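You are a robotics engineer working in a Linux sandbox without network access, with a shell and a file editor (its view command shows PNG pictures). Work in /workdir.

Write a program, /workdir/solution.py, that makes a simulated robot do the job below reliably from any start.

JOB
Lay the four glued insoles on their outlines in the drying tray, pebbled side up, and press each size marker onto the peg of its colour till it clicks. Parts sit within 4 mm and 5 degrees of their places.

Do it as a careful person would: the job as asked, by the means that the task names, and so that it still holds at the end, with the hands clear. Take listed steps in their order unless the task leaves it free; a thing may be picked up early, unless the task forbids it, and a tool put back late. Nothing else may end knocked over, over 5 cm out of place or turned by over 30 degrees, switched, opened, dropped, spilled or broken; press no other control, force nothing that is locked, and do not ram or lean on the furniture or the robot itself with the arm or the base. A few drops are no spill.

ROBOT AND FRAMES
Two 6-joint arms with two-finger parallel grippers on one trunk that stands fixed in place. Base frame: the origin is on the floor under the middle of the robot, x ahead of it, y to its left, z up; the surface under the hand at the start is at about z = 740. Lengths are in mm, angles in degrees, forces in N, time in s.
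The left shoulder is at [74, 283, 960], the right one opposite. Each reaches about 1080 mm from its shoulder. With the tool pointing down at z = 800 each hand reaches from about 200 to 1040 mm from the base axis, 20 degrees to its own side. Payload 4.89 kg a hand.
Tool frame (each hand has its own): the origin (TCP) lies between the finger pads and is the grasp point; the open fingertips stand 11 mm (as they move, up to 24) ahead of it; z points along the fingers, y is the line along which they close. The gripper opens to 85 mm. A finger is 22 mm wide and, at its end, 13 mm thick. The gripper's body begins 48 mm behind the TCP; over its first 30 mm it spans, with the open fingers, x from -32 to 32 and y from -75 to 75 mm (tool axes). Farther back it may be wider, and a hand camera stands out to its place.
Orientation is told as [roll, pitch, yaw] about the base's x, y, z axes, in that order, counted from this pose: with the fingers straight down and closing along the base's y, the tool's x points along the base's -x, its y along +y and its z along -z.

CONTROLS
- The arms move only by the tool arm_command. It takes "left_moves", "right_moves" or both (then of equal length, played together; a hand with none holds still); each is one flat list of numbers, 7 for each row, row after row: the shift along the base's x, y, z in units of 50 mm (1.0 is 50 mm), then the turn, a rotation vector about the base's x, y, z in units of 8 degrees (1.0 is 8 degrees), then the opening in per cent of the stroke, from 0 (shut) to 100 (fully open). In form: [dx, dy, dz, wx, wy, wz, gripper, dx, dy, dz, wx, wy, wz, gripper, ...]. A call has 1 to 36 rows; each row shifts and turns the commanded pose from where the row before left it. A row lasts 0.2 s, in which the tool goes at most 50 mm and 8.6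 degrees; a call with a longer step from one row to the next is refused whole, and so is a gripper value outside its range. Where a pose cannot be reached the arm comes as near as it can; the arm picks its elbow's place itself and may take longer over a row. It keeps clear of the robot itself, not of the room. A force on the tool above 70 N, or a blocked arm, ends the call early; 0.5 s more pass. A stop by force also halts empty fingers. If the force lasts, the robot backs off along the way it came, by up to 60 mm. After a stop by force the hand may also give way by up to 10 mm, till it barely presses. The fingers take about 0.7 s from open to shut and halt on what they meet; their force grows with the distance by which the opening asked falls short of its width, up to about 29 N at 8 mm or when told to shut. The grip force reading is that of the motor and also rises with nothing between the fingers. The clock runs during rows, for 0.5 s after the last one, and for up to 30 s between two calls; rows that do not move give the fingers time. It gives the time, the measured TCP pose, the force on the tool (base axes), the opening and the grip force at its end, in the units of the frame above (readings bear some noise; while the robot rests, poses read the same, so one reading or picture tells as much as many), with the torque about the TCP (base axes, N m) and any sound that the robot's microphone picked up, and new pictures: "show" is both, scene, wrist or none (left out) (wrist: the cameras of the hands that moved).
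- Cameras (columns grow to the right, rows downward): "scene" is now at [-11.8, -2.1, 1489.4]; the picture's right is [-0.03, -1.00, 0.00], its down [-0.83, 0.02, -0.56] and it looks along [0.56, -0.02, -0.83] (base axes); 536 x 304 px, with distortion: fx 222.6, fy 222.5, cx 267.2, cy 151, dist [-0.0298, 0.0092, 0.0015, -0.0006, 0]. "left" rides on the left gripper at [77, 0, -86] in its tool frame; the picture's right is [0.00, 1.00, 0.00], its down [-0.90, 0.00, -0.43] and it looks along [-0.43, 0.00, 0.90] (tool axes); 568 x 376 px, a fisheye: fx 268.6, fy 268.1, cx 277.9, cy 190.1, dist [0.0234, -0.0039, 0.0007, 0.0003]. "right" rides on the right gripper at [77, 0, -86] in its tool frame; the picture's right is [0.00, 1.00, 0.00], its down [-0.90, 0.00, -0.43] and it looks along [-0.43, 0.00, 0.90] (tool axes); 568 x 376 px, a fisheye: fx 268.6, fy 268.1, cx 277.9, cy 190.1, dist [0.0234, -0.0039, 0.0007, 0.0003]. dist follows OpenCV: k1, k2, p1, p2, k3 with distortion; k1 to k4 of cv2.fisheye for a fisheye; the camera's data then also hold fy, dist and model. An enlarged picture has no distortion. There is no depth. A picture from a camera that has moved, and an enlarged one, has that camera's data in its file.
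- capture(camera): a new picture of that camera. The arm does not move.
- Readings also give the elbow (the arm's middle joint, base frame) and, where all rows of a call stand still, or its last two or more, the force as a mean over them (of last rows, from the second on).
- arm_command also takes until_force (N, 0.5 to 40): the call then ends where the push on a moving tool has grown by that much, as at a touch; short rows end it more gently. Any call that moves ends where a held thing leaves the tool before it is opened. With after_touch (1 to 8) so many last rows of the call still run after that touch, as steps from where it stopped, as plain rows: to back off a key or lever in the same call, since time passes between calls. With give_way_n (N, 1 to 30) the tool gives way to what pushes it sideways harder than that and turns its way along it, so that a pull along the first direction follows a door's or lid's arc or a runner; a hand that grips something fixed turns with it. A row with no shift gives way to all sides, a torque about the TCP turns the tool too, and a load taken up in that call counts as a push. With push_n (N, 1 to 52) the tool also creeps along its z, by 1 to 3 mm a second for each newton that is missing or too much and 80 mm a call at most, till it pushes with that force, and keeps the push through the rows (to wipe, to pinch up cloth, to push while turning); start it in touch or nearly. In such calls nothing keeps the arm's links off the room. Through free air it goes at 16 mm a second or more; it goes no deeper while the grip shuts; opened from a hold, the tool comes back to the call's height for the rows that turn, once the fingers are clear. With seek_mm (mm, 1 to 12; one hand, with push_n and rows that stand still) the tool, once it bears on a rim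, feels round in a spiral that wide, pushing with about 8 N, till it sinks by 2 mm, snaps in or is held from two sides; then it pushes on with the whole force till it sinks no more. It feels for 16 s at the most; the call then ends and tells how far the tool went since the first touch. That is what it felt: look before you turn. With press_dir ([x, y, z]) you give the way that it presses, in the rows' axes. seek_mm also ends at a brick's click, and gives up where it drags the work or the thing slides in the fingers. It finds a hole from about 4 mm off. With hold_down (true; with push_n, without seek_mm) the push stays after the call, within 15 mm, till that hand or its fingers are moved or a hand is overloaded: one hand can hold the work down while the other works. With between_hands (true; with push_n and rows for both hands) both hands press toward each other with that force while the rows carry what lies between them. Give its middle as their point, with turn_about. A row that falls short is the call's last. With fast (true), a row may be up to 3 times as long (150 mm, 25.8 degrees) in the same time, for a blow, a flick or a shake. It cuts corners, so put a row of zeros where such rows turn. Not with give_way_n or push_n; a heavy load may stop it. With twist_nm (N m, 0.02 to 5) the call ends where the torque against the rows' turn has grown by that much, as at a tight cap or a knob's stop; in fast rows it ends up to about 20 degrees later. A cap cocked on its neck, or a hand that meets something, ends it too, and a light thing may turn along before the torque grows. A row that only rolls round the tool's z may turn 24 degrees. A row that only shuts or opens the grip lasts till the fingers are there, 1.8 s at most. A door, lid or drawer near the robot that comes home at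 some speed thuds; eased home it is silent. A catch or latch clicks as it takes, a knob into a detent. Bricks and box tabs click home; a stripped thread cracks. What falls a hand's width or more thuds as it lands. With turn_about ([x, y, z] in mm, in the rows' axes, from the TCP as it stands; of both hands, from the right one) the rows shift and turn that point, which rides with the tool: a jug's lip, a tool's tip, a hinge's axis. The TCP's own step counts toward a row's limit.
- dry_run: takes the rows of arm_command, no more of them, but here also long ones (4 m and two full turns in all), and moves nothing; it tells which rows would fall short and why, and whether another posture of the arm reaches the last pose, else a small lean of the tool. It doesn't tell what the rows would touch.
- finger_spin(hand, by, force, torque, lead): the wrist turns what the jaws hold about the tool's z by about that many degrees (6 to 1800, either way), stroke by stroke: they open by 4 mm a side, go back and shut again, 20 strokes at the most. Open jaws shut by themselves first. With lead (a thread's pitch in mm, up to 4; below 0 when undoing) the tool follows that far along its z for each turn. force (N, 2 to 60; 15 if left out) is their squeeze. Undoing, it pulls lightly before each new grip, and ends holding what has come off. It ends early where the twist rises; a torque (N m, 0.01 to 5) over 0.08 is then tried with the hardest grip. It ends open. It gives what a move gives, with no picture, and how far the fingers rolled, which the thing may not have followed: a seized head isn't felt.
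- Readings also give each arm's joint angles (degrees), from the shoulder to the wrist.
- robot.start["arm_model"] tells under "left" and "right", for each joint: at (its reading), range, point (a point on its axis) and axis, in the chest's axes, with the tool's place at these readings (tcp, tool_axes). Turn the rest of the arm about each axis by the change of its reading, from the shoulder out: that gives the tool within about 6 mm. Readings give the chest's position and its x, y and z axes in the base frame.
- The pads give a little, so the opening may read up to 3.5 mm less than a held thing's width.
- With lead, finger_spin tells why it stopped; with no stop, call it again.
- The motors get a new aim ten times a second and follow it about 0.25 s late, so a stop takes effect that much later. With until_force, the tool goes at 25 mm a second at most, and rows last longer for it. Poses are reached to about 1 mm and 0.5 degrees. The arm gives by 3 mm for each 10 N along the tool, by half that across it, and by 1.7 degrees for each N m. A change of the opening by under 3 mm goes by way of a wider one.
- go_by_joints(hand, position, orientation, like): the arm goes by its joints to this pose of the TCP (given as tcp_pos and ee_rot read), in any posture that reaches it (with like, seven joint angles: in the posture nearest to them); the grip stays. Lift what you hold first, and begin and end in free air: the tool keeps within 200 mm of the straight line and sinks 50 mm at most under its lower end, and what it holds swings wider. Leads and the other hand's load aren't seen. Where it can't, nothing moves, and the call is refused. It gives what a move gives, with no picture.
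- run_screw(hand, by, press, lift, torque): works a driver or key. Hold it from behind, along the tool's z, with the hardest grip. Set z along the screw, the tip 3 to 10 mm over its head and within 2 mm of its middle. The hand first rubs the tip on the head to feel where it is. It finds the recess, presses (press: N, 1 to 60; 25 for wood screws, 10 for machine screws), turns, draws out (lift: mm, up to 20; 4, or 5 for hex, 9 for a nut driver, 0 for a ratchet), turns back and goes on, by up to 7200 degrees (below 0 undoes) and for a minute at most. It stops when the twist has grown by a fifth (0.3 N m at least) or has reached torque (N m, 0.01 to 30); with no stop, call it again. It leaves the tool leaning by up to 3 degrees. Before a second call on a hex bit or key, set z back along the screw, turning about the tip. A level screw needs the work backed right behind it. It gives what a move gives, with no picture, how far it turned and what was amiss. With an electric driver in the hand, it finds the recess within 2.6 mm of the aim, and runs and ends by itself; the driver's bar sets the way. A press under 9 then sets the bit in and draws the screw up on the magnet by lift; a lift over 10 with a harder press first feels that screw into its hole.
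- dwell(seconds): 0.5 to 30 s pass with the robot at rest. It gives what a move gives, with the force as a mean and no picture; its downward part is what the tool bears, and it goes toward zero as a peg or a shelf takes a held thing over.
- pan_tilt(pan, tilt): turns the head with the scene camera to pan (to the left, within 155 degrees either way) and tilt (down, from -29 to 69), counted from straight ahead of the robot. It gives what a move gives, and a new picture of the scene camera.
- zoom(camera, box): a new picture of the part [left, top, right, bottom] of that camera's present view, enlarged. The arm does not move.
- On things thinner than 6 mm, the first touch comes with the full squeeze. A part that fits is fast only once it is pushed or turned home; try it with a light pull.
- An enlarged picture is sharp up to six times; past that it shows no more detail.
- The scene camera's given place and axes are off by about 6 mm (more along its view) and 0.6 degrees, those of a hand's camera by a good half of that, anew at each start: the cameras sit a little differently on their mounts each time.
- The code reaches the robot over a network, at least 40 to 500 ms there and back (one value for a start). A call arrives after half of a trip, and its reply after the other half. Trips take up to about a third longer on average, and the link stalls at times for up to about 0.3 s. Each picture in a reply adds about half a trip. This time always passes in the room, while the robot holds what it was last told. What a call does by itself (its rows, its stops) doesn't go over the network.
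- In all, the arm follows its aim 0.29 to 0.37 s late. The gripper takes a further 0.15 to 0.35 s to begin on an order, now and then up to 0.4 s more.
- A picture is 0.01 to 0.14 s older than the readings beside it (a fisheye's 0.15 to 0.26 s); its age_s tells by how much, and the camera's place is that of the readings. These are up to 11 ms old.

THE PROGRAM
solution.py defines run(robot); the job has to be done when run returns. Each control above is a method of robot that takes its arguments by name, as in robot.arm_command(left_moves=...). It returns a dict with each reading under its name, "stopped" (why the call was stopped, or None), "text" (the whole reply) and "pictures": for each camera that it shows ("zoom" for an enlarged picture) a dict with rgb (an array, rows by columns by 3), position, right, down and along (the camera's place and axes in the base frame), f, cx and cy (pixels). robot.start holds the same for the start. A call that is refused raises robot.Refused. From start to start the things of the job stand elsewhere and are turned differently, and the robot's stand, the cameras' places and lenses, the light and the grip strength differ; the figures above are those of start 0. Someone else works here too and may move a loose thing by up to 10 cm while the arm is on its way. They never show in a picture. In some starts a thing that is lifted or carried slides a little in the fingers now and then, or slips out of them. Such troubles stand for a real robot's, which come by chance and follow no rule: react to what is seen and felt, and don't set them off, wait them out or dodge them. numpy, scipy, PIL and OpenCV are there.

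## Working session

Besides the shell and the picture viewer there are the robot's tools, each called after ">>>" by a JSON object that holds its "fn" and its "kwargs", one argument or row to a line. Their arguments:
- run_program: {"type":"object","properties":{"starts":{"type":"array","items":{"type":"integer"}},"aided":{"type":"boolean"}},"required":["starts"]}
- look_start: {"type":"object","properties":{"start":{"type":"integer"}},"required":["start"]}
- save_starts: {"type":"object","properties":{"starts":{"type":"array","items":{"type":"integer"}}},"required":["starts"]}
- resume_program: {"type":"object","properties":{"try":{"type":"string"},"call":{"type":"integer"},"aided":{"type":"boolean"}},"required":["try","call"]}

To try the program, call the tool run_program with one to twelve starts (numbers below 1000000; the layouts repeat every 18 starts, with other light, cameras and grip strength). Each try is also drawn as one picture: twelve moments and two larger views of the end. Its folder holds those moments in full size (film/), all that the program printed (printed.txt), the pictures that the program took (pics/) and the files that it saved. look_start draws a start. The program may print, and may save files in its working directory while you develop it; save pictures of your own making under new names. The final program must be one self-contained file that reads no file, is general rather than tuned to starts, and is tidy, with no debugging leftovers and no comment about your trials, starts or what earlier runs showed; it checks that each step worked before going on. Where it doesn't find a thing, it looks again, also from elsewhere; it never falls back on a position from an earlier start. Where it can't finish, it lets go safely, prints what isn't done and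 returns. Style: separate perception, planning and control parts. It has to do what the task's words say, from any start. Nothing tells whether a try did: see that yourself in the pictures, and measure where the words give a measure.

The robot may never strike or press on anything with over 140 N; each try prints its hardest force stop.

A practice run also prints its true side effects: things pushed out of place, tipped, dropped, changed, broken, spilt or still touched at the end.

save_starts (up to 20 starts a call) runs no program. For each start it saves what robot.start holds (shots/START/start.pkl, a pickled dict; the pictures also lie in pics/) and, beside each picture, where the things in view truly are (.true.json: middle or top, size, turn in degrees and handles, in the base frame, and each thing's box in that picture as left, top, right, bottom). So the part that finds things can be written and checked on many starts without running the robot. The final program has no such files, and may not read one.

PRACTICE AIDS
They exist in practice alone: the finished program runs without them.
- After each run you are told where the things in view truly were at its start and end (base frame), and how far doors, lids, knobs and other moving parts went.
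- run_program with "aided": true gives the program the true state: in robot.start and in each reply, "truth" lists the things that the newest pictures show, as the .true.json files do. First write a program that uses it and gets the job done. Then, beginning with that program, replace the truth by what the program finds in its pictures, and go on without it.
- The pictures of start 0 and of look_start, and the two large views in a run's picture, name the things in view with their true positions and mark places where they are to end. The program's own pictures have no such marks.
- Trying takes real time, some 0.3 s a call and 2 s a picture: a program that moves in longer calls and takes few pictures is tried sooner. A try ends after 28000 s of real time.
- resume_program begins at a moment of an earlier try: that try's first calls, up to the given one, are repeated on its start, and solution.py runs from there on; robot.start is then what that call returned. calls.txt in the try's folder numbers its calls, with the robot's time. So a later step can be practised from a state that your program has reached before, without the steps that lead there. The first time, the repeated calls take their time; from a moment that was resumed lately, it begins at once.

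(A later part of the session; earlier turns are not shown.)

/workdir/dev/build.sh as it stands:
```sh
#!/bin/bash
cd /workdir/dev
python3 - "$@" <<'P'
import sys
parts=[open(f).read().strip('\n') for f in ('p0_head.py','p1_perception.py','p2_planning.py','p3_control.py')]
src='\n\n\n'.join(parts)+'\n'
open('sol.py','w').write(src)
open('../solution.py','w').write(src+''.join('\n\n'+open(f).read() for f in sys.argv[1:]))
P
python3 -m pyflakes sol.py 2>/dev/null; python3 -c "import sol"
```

>>> {"fn": "run_program", "kwargs": {
  "starts": [108,109,110,111,112,113,114,115,116],
  "aided": false
}}

```text
start 108: the program ran to its end; ended at 437 s after 234 calls; force stops 0; side effects: none; picture: runs/019_start108/film.png
truly, at the start (base frame, mm): drying tray middle [538.0, -197.0, 753.0], turned -89.0 degrees; small left insole middle [527.0, 284.0, 764.0], turned -92.0 degrees; small right insole middle [535.0, 80.0, 764.0], turned -91.0 degrees; large left insole middle [531.0, 182.0, 764.0], turned -88.0 degrees; large right insole middle [531.0, 390.0, 764.0], turned -89.0 degrees; size marker middle [339.0, 93.0, 751.0], turned -127.0 degrees; size marker middle [382.0, 275.0, 759.0], turned 70.0 degrees; insole board middle [515.0, 235.0, 750.0], turned -90.0 degrees; drying tray leaflet middle [835.0, 9.0, 873.0], turned -83.0 degrees; sample label middle [683.0, 605.0, 815.0], turned -90.0 degrees; label feeder middle [721.0, 604.0, 777.0], turned -90.0 degrees; orange-banded insole pair middle [582.0, 619.0, 749.0], turned -178.0 degrees; green-banded insole pair middle [488.0, 620.0, 749.0], turned 178.0 degrees; green buffing cloth middle [665.0, -582.0, 762.0]
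truly, at the end (base frame, mm): drying tray middle [538.0, -197.0, 753.0], turned -89.0 degrees; small left insole middle [533.0, -48.0, 757.0], turned -89.0 degrees; small right insole middle [534.0, -137.0, 757.0], turned -89.0 degrees; large left insole middle [551.0, -242.0, 757.0], turned -89.0 degrees; large right insole middle [553.0, -343.0, 757.0], turned -89.0 degrees; size marker middle [412.0, -95.0, 763.0], turned -127.0 degrees; size marker middle [415.0, -294.0, 763.0], turned 71.0 degrees; yellow-banded insole pair middle [394.0, 619.0, 749.0], turned -177.0 degrees; green-banded insole pair middle [488.0, 620.0, 749.0], turned 178.0 degrees; yellow duster middle [500.0, -574.0, 754.0]; orange-banded insole pair middle [582.0, 619.0, 749.0], turned -178.0 degrees; sample label middle [683.0, 605.0, 815.0], turned -90.0 degrees; sample box right inner wall middle [490.0, 803.0, 741.0], turned to 0.0 degrees (shut 90.0, open 0.0); green buffing cloth middle [665.0, -582.0, 762.0]; try-on sock middle [549.0, -805.0, 743.0]; sample box right wall top middle [490.0, 842.0, 741.0], turned to 0.0 degrees (shut 90.0, open 0.0)
truly, parts that move: sample box right inner wall turns from 90 (shut) to 0 (open) degrees: 0 at the start, 0 to 0 on the way, 0 at the end; sample box right wall top turns from 90 (shut) to 0 (open) degrees: 0 at the start, 0 to 0 on the way, 0 at the end; sample box right outer wall turns from 90 (shut) to 0 (open) degrees: -0 at the start, -0 to -0 on the way, -0 at the end
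All insoles and markers are in their places.

start 109: the program ran to its end; ended at 558 s after 308 calls; force stops 0; side effects: none; picture: runs/019_start109/film.png
truly, at the start (base frame, mm): drying tray middle [574.0, -305.0, 753.0], turned -90.0 degrees; small left insole middle [577.0, 184.0, 764.0], turned -92.0 degrees; small right insole middle [585.0, -20.0, 764.0], turned -91.0 degrees; large left insole middle [581.0, 82.0, 764.0], turned -88.0 degrees; large right insole middle [581.0, 290.0, 764.0], turned -89.0 degrees; size marker middle [408.0, -69.0, 755.0], turned -167.0 degrees; size marker middle [402.0, 146.0, 752.0], turned -91.0 degrees; insole board middle [565.0, 135.0, 750.0], turned -90.0 degrees; drying tray leaflet middle [878.0, -59.0, 873.0], turned -101.0 degrees
truly, at the end (base frame, mm): drying tray middle [574.0, -305.0, 753.0], turned -90.0 degrees; small left insole middle [570.0, -156.0, 757.0], turned -90.0 degrees; small right insole middle [571.0, -247.0, 757.0], turned -90.0 degrees; large left insole middle [587.0, -350.0, 757.0], turned -90.0 degrees; large right insole middle [588.0, -450.0, 757.0], turned -90.0 degrees; size marker middle [449.0, -202.0, 763.0], turned -172.0 degrees; size marker middle [449.0, -401.0, 763.0], turned -138.0 degrees; yellow-banded insole pair middle [444.0, 519.0, 749.0], turned -177.0 degrees; yellow duster middle [550.0, -674.0, 754.0]; sample box right inner wall middle [540.0, 703.0, 741.0], turned to 0.0 degrees (shut 90.0, open 0.0); green-banded insole pair middle [538.0, 520.0, 749.0], turned 178.0 degrees; sample box right wall top middle [540.0, 742.0, 741.0], turned to 0.0 degrees (shut 90.0, open 0.0); sample box right front ear middle [448.0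, 797.0, 741.0], turned to -0.0 degrees (shut 90.0, open 0.0); sample box right outer wall middle [540.0, 782.0, 741.0], turned to -0.0 degrees (shut 90.0, open 0.0); orange-banded insole pair middle [632.0, 519.0, 749.0], turned -178.0 degrees; sample label middle [733.0, 505.0, 815.0], turned -90.0 degrees
truly, parts that move: sample box right inner wall turns from 90 (shut) to 0 (open) degrees: 0 at the start, 0 to 0 on the way, 0 at the end; sample box right wall top turns from 90 (shut) to 0 (open) degrees: 0 at the start, 0 to 0 on the way, 0 at the end; sample box right front ear turns from 90 (shut) to 0 (open) degrees: -0 at the start, -0 to -0 on the way, -0 at the end; sample box right outer wall turns from 90 (shut) to 0 (open) degrees: -0 at the start, -0 to -0 on the way, -0 at the end
All insoles and markers are in their places.

start 110: the program ran to its end; ended at 778 s after 349 calls; force stops 0; side effects: none; picture: runs/019_start110/film.png
truly, at the start (base frame, mm): drying tray middle [587.0, -344.0, 753.0], turned -90.0 degrees; small left insole middle [577.0, 134.0, 764.0], turned -92.0 degrees; small right insole middle [585.0, -70.0, 764.0], turned -91.0 degrees; large left insole middle [581.0, 32.0, 764.0], turned -88.0 degrees; large right insole middle [581.0, 240.0, 764.0], turned -89.0 degrees; size marker middle [404.0, 1.0, 751.0], turned 95.0 degrees; size marker middle [421.0, 261.0, 759.0], turned 107.0 degrees; sample label middle [733.0, 455.0, 815.0], turned -90.0 degrees; insole board middle [565.0, 85.0, 750.0], turned -90.0 degrees; label feeder middle [771.0, 454.0, 777.0], turned -90.0 degrees; orange-banded insole pair middle [632.0, 469.0, 749.0], turned -178.0 degrees; drying tray leaflet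 middle [868.0, -118.0, 873.0], turned -94.0 degrees; green-banded insole pair middle [538.0, 470.0, 749.0], turned 178.0 degrees; yellow-banded insole pair middle [444.0, 469.0, 749.0], turned -177.0 degrees
truly, at the end (base frame, mm): drying tray middle [587.0, -344.0, 753.0], turned -90.0 degrees; small left insole middle [583.0, -195.0, 757.0], turned -90.0 degrees; small right insole middle [583.0, -284.0, 757.0], turned -90.0 degrees; large left insole middle [600.0, -389.0, 757.0], turned -90.0 degrees; large right insole middle [599.0, -490.0, 757.0], turned -90.0 degrees; size marker middle [463.0, -129.0, 756.0], turned -122.0 degrees; size marker middle [421.0, 261.0, 759.0], turned 106.0 degrees; sample box right inner wall middle [540.0, 653.0, 741.0], turned to 0.0 degrees (shut 90.0, open 0.0); sample box right front ear middle [448.0, 747.0, 741.0], turned to -0.0 degrees (shut 90.0, open 0.0); sample box right wall top middle [540.0, 692.0, 741.0], turned to 0.0 degrees (shut 90.0, open 0.0); yellow duster middle [550.0, -724.0, 754.0]; yellow-banded insole pair middle [444.0, 469.0, 749.0], turned -177.0 degrees; sample box right outer wall middle [540.0, 732.0, 741.0], turned to -0.0 degrees (shut 90.0, open 0.0); green-banded insole pair middle [538.0, 470.0, 749.0], turned 178.0 degrees; sample box right back ear middle [631.0, 747.0, 741.0], turned to 0.0 degrees (shut 90.0, open 0.0); orange-banded insole pair middle [632.0, 469.0, 749.0], turned -178.0 degrees
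truly, parts that move: sample box right inner wall turns from 90 (shut) to 0 (open) degrees: 0 at the start, 0 to 0 on the way, 0 at the end; sample box right front ear turns from 90 (shut) to 0 (open) degrees: -0 at the start, -0 to -0 on the way, -0 at the end; sample box right wall top turns from 90 (shut) to 0 (open) degrees: 0 at the start, 0 to 0 on the way, 0 at the end; sample box right outer wall turns from 90 (shut) to 0 (open) degrees: -0 at the start, -0 to -0 on the way, -0 at the end; sample box right back ear turns from 90 (shut) to 0 (open) degrees: 0 at the start, 0 to 0 on the way, 0 at the end
small left insole: a move was cut short: stopped in row 24 (right hand): the held thing left the tool; the commanded pose is now the measured one
yellow marker: a move was cut short: stopped in row 11 (right hand): the held thing left the tool; the commanded pose is now the measured one
yellow marker: no grasp is free and in reach
yellow marker: no grasp is free and in reach
yellow marker: no grasp is free and in reach
yellow marker: no grasp is free and in reach
yellow marker: no grasp is free and in reach
yellow marker: no grasp is free and in reach
yellow marker: no grasp is free and in reach
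yellow marker: no grasp is free and in reach
yellow marker: no grasp is free and in reach
Stopped: yellow marker did not work.
Not done: yellow marker, red marker

start 111: the program ran to its end; ended at 902 s after 405 calls; force stops 0; side effects: none; picture: runs/019_start111/film.png
truly, at the start (base frame, mm): drying tray middle [469.0, -348.0, 753.0], turned -90.0 degrees; small left insole middle [477.0, 134.0, 764.0], turned -92.0 degrees; small right insole middle [485.0, -70.0, 764.0], turned -91.0 degrees; large left insole middle [481.0, 32.0, 764.0], turned -88.0 degrees; large right insole middle [481.0, 240.0, 764.0], turned -89.0 degrees; size marker middle [308.0, -28.0, 755.0], turned 138.0 degrees; size marker middle [328.0, 244.0, 759.0], turned -117.0 degrees; insole board middle [465.0, 85.0, 750.0], turned -90.0 degrees; sample label middle [633.0, 455.0, 815.0], turned -90.0 degrees; label feeder middle [671.0, 455.0, 777.0], turned -90.0 degrees; drying tray leaflet middle [768.0, -89.0, 873.0], turned -90.0 degrees; orange-banded insole pair middle [532.0, 470.0, 749.0], turned -178.0 degrees; green-banded insole pair middle [438.0, 470.0, 749.0], turned 178.0 degrees
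truly, at the end (base frame, mm): drying tray middle [469.0, -348.0, 753.0], turned -90.0 degrees; small left insole middle [466.0, -200.0, 757.0], turned -90.0 degrees; small right insole middle [466.0, -290.0, 757.0], turned -90.0 degrees; large left insole middle [482.0, -393.0, 757.0], turned -90.0 degrees; large right insole middle [482.0, -495.0, 757.0], turned -90.0 degrees; size marker middle [344.0, -244.0, 763.0], turned 142.0 degrees; size marker middle [344.0, -443.0, 763.0], turned -72.0 degrees; sample box right inner wall middle [439.0, 653.0, 741.0], turned to 0.0 degrees (shut 90.0, open 0.0); yellow duster middle [451.0, -724.0, 754.0]; sample box right wall top middle [439.0, 692.0, 741.0], turned to 0.0 degrees (shut 90.0, open 0.0); sample box right outer wall middle [439.0, 732.0, 741.0], turned to -0.0 degrees (shut 90.0, open 0.0); green-banded insole pair middle [438.0, 470.0, 749.0], turned 178.0 degrees; sample box right back ear middle [531.0, 747.0, 741.0], turned to 0.0 degrees (shut 90.0, open 0.0); yellow-banded insole pair middle [344.0, 470.0, 749.0], turned -177.0 degrees; sample label middle [633.0, 455.0, 815.0], turned -90.0 degrees; orange-banded insole pair middle [532.0, 470.0, 749.0], turned -178.0 degrees
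truly, parts that move: sample box right inner wall turns from 90 (shut) to 0 (open) degrees: 0 at the start, 0 to 0 on the way, 0 at the end; sample box right wall top turns from 90 (shut) to 0 (open) degrees: 0 at the start, 0 to 0 on the way, 0 at the end; sample box right outer wall turns from 90 (shut) to 0 (open) degrees: -0 at the start, -0 to -0 on the way, -0 at the end; sample box right front ear turns from 90 (shut) to 0 (open) degrees: -0 at the start, -0 to -0 on the way, -0 at the end; sample box right back ear turns from 90 (shut) to 0 (open) degrees: 0 at the start, 0 to 0 on the way, 0 at the end; sample box right lid wing turns from 90 (shut) to 0 (open) degrees: 0 at the start, 0 to 0 on the way, 0 at the end
red marker: a move was cut short: stopped in row 14 (right hand): the held thing left the tool; the commanded pose is now the measured one
red marker: it is not held in the fingers
All insoles and markers are in their places.

start 112: the program ran to its end; ended at 458 s after 245 calls; force stops 0; side effects: none; picture: runs/019_start112/film.png
truly, at the start (base frame, mm): drying tray middle [412.0, -258.0, 753.0], turned -90.0 degrees; small left insole middle [427.0, 234.0, 764.0], turned -92.0 degrees; small right insole middle [435.0, 30.0, 764.0], turned -91.0 degrees; large left insole middle [431.0, 132.0, 764.0], turned -88.0 degrees; large right insole middle [431.0, 340.0, 764.0], turned -89.0 degrees; size marker middle [237.0, 139.0, 751.0], turned -90.0 degrees; size marker middle [272.0, 35.0, 759.0], turned 127.0 degrees; drying tray leaflet middle [755.0, -79.0, 873.0], turned -94.0 degrees; insole board middle [415.0, 185.0, 750.0], turned -90.0 degrees; green buffing cloth middle [565.0, -632.0, 762.0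]
truly, at the end (base frame, mm): drying tray middle [411.0, -258.0, 753.0], turned -90.0 degrees; small left insole middle [408.0, -110.0, 757.0], turned -90.0 degrees; small right insole middle [408.0, -199.0, 757.0], turned -91.0 degrees; large left insole middle [424.0, -302.0, 757.0], turned -90.0 degrees; large right insole middle [424.0, -403.0, 757.0], turned -90.0 degrees; size marker middle [287.0, -154.0, 763.0], turned -90.0 degrees; size marker middle [286.0, -353.0, 763.0], turned 127.0 degrees; sample label middle [583.0, 555.0, 815.0], turned -90.0 degrees; yellow duster middle [401.0, -624.0, 754.0]; green-banded insole pair middle [388.0, 570.0, 749.0], turned 178.0 degrees; orange-banded insole pair middle [482.0, 570.0, 749.0], turned -178.0 degrees; green buffing cloth middle [565.0, -632.0, 762.0]; sample box right inner wall middle [389.0, 753.0, 741.0], turned to 0.0 degrees (shut 90.0, open 0.0); yellow-banded insole pair middle [294.0, 570.0, 749.0], turned -177.0 degrees; label feeder middle [621.0, 555.0, 777.0], turned -90.0 degrees; sample box right wall top middle [389.0, 792.0, 741.0], turned to 0.0 degrees (shut 90.0, open 0.0)
truly, parts that move: sample box right inner wall turns from 90 (shut) to 0 (open) degrees: 0 at the start, 0 to 0 on the way, 0 at the end; sample box right wall top turns from 90 (shut) to 0 (open) degrees: 0 at the start, 0 to 0 on the way, 0 at the end; sample box right outer wall turns from 90 (shut) to 0 (open) degrees: -0 at the start, -0 to -0 on the way, -0 at the end; sample box right back ear turns from 90 (shut) to 0 (open) degrees: 0 at the start, 0 to 0 on the way, 0 at the end
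All insoles and markers are in their places.

start 113: the program ran to its end; ended at 463 s after 250 calls; force stops 0; side effects: none; picture: runs/019_start113/film.png
truly, at the start (base frame, mm): drying tray middle [542.0, -251.0, 753.0], turned -88.0 degrees; small left insole middle [577.0, 234.0, 764.0], turned -92.0 degrees; small right insole middle [585.0, 30.0, 764.0], turned -91.0 degrees; large left insole middle [581.0, 132.0, 764.0], turned -88.0 degrees; large right insole middle [581.0, 340.0, 764.0], turned -89.0 degrees; size marker middle [389.0, 72.0, 751.0], turned 23.0 degrees; size marker middle [392.0, 254.0, 751.0], turned -140.0 degrees; insole board middle [565.0, 185.0, 750.0], turned -90.0 degrees; sample label middle [733.0, 555.0, 815.0], turned -90.0 degrees; orange-banded insole pair middle [632.0, 569.0, 749.0], turned -178.0 degrees; green-banded insole pair middle [538.0, 570.0, 749.0], turned 178.0 degrees; label feeder middle [771.0, 554.0, 777.0], turned -90.0 degrees; yellow-banded insole pair middle [444.0, 569.0, 749.0], turned -177.0 degrees; drying tray leaflet middle [867.0, -26.0, 873.0], turned -90.0 degrees
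truly, at the end (base frame, mm): drying tray middle [541.0, -251.0, 753.0], turned -88.0 degrees; small left insole middle [534.0, -103.0, 757.0], turned -88.0 degrees; small right insole middle [536.0, -192.0, 757.0], turned -88.0 degrees; large left insole middle [556.0, -297.0, 757.0], turned -88.0 degrees; large right insole middle [559.0, -397.0, 757.0], turned -88.0 degrees; size marker middle [413.0, -151.0, 763.0], turned 26.0 degrees; size marker middle [419.0, -350.0, 763.0], turned -138.0 degrees; yellow-banded insole pair middle [444.0, 569.0, 749.0], turned -177.0 degrees; yellow duster middle [550.0, -624.0, 754.0]; green-banded insole pair middle [538.0, 570.0, 749.0], turned 178.0 degrees; sample box right inner wall middle [540.0, 753.0, 741.0], turned to 0.0 degrees (shut 90.0, open 0.0); sample box right wall top middle [540.0, 792.0, 741.0], turned to 0.0 degrees (shut 90.0, open 0.0); orange-banded insole pair middle [632.0, 569.0, 749.0], turned -178.0 degrees; sample box right front ear middle [448.0, 847.0, 741.0], turned to -0.0 degrees (shut 90.0, open 0.0); sample box right outer wall middle [540.0, 832.0, 741.0], turned to -0.0 degrees (shut 90.0, open 0.0); sample label middle [733.0, 555.0, 815.0], turned -90.0 degrees
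truly, parts that move: sample box right inner wall turns from 90 (shut) to 0 (open) degrees: 0 at the start, 0 to 0 on the way, 0 at the end; sample box right wall top turns from 90 (shut) to 0 (open) degrees: 0 at the start, 0 to 0 on the way, 0 at the end; sample box right front ear turns from 90 (shut) to 0 (open) degrees: -0 at the start, -0 to -0 on the way, -0 at the end; sample box right outer wall turns from 90 (shut) to 0 (open) degrees: -0 at the start, -0 to -0 on the way, -0 at the end
All insoles and markers are in their places.

start 114: the program ran to its end; ended at 405 s after 234 calls; force stops 0; side effects: none; picture: runs/019_start114/film.png
truly, at the start (base frame, mm): drying tray middle [592.0, -257.0, 753.0], turned -90.0 degrees; small left insole middle [577.0, 234.0, 764.0], turned -92.0 degrees; small right insole middle [585.0, 30.0, 764.0], turned -91.0 degrees; large left insole middle [581.0, 132.0, 764.0], turned -88.0 degrees; large right insole middle [581.0, 340.0, 764.0], turned -89.0 degrees; size marker middle [392.0, 103.0, 751.0], turned 154.0 degrees; size marker middle [402.0, 6.0, 751.0], turned 38.0 degrees; insole board middle [565.0, 185.0, 750.0], turned -90.0 degrees; drying tray leaflet middle [909.0, -48.0, 873.0], turned -82.0 degrees; sample label middle [733.0, 555.0, 815.0], turned -90.0 degrees; yellow duster middle [550.0, -624.0, 754.0]
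truly, at the end (base frame, mm): drying tray middle [591.0, -257.0, 753.0], turned -90.0 degrees; small left insole middle [590.0, -109.0, 757.0], turned -90.0 degrees; small right insole middle [590.0, -196.0, 757.0], turned -91.0 degrees; large left insole middle [604.0, -302.0, 757.0], turned -90.0 degrees; large right insole middle [603.0, -402.0, 757.0], turned -90.0 degrees; size marker middle [467.0, -152.0, 763.0], turned 153.0 degrees; size marker middle [465.0, -351.0, 763.0], turned 37.0 degrees; yellow-banded insole pair middle [444.0, 569.0, 749.0], turned -177.0 degrees; yellow duster middle [550.0, -624.0, 754.0]; green-banded insole pair middle [538.0, 570.0, 749.0], turned 178.0 degrees; sample box right inner wall middle [540.0, 753.0, 741.0], turned to 0.0 degrees (shut 90.0, open 0.0); sample box right wall top middle [540.0, 792.0, 741.0], turned to 0.0 degrees (shut 90.0, open 0.0); orange-banded insole pair middle [632.0, 569.0, 749.0], turned -178.0 degrees; sample box right outer wall middle [540.0, 832.0, 741.0], turned to -0.0 degrees (shut 90.0, open 0.0); sample label middle [733.0, 555.0, 815.0], turned -90.0 degrees; green buffing cloth middle [715.0, -632.0, 762.0]
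truly, parts that move: sample box right inner wall turns from 90 (shut) to 0 (open) degrees: 0 at the start, 0 to 0 on the way, 0 at the end; sample box right wall top turns from 90 (shut) to 0 (open) degrees: 0 at the start, 0 to 0 on the way, 0 at the end; sample box right outer wall turns from 90 (shut) to 0 (open) degrees: -0 at the start, -0 to -0 on the way, -0 at the end; sample box right front ear turns from 90 (shut) to 0 (open) degrees: -0 at the start, -0 to -0 on the way, -0 at the end; sample box right back ear turns from 90 (shut) to 0 (open) degrees: 0 at the start, 0 to 0 on the way, 0 at the end
All insoles and markers are in their places.

start 115: the program ran to its end; ended at 453 s after 234 calls; force stops 0; side effects: none; picture: runs/019_start115/film.png
truly, at the start (base frame, mm): drying tray middle [500.0, -253.0, 753.0], turned -88.0 degrees; small left insole middle [531.0, 234.0, 764.0], turned -91.0 degrees; small right insole middle [543.0, 30.0, 764.0], turned -90.0 degrees; large left insole middle [537.0, 132.0, 764.0], turned -87.0 degrees; large right insole middle [533.0, 340.0, 764.0], turned -88.0 degrees; size marker middle [344.0, 80.0, 751.0], turned -93.0 degrees; size marker middle [409.0, 20.0, 759.0], turned -166.0 degrees; insole board middle [520.0, 185.0, 750.0], turned -89.0 degrees; sample label middle [683.0, 555.0, 815.0], turned -90.0 degrees; green buffing cloth middle [665.0, -632.0, 762.0]; label feeder middle [721.0, 555.0, 777.0], turned -90.0 degrees; yellow duster middle [501.0, -624.0, 754.0]; orange-banded insole pair middle [582.0, 570.0, 749.0], turned -178.0 degrees; drying tray leaflet middle [858.0, -73.0, 873.0], turned -84.0 degrees
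truly, at the end (base frame, mm): drying tray middle [500.0, -252.0, 753.0], turned -88.0 degrees; small left insole middle [492.0, -104.0, 757.0], turned -87.0 degrees; small right insole middle [494.0, -193.0, 757.0], turned -88.0 degrees; large left insole middle [514.0, -297.0, 757.0], turned -88.0 degrees; large right insole middle [518.0, -398.0, 757.0], turned -88.0 degrees; size marker middle [371.0, -153.0, 763.0], turned -91.0 degrees; size marker middle [379.0, -352.0, 763.0], turned -165.0 degrees; yellow duster middle [501.0, -624.0, 754.0]; yellow-banded insole pair middle [394.0, 570.0, 749.0], turned -177.0 degrees; green-banded insole pair middle [488.0, 570.0, 749.0], turned 178.0 degrees; sample box right inner wall middle [489.0, 753.0, 741.0], turned to 0.0 degrees (shut 90.0, open 0.0); orange-banded insole pair middle [582.0, 570.0, 749.0], turned -178.0 degrees; sample label middle [683.0, 555.0, 815.0], turned -90.0 degrees; sample box right wall top middle [489.0, 792.0, 741.0], turned to 0.0 degrees (shut 90.0, open 0.0); green buffing cloth middle [665.0, -632.0, 762.0]; sample box right outer wall middle [489.0, 832.0, 741.0], turned to -0.0 degrees (shut 90.0, open 0.0)
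truly, parts that move: sample box right inner wall turns from 90 (shut) to 0 (open) degrees: 0 at the start, 0 to 0 on the way, 0 at the end; sample box right wall top turns from 90 (shut) to 0 (open) degrees: 0 at the start, 0 to 0 on the way, 0 at the end; sample box right outer wall turns from 90 (shut) to 0 (open) degrees: -0 at the start, -0 to -0 on the way, -0 at the end; sample box right front ear turns from 90 (shut) to 0 (open) degrees: -0 at the start, -0 to -0 on the way, -0 at the end
All insoles and markers are in their places.

start 116: the program ran to its end; ended at 648 s after 289 calls; force stops 0; side effects: none; picture: runs/019_start116/film.png
truly, at the start (base frame, mm): drying tray middle [515.0, -320.0, 753.0], turned -95.0 degrees; small left insole middle [556.0, 169.0, 764.0], turned -92.0 degrees; small right insole middle [565.0, -36.0, 764.0], turned -91.0 degrees; large left insole middle [561.0, 67.0, 764.0], turned -88.0 degrees; large right insole middle [560.0, 274.0, 764.0], turned -89.0 degrees; size marker middle [415.0, 199.0, 759.0], turned 154.0 degrees; size marker middle [380.0, 245.0, 752.0], turned 92.0 degrees; insole board middle [544.0, 119.0, 750.0], turned -90.0 degrees; sample label middle [683.0, 505.0, 815.0], turned -90.0 degrees; green-banded insole pair middle [488.0, 520.0, 749.0], turned 178.0 degrees; orange-banded insole pair middle [582.0, 519.0, 749.0], turned -178.0 degrees
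truly, at the end (base frame, mm): drying tray middle [515.0, -320.0, 753.0], turned -95.0 degrees; small left insole middle [524.0, -171.0, 757.0], turned -95.0 degrees; small right insole middle [517.0, -260.0, 757.0], turned -95.0 degrees; large left insole middle [525.0, -366.0, 757.0], turned -95.0 degrees; large right insole middle [517.0, -467.0, 757.0], turned -95.0 degrees; size marker middle [399.0, -207.0, 763.0], turned 142.0 degrees; size marker middle [383.0, -406.0, 763.0], turned 142.0 degrees; yellow duster middle [500.0, -674.0, 754.0]; sample box right inner wall middle [490.0, 703.0, 741.0], turned to 0.0 degrees (shut 90.0, open 0.0); yellow-banded insole pair middle [394.0, 519.0, 749.0], turned -177.0 degrees; green-banded insole pair middle [488.0, 520.0, 749.0], turned 178.0 degrees; sample box right wall top middle [490.0, 742.0, 741.0], turned to 0.0 degrees (shut 90.0, open 0.0); sample box right outer wall middle [490.0, 782.0, 741.0], turned to -0.0 degrees (shut 90.0, open 0.0); sample box right front ear middle [398.0, 797.0, 741.0], turned to -0.0 degrees (shut 90.0, open 0.0); orange-banded insole pair middle [582.0, 519.0, 749.0], turned -178.0 degrees; sample label middle [683.0, 505.0, 815.0], turned -90.0 degrees
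truly, parts that move: sample box right inner wall turns from 90 (shut) to 0 (open) degrees: 0 at the start, 0 to 0 on the way, 0 at the end; sample box right wall top turns from 90 (shut) to 0 (open) degrees: 0 at the start, 0 to 0 on the way, 0 at the end; sample box right outer wall turns from 90 (shut) to 0 (open) degrees: -0 at the start, -0 to -0 on the way, -0 at the end; sample box right front ear turns from 90 (shut) to 0 (open) degrees: -0 at the start, -0 to -0 on the way, -0 at the end; sample box right back ear turns from 90 (shut) to 0 (open) degrees: 0 at the start, 0 to 0 on the way, 0 at the end
yellow marker: it is not seen where it was
All insoles and markers are in their places.
```

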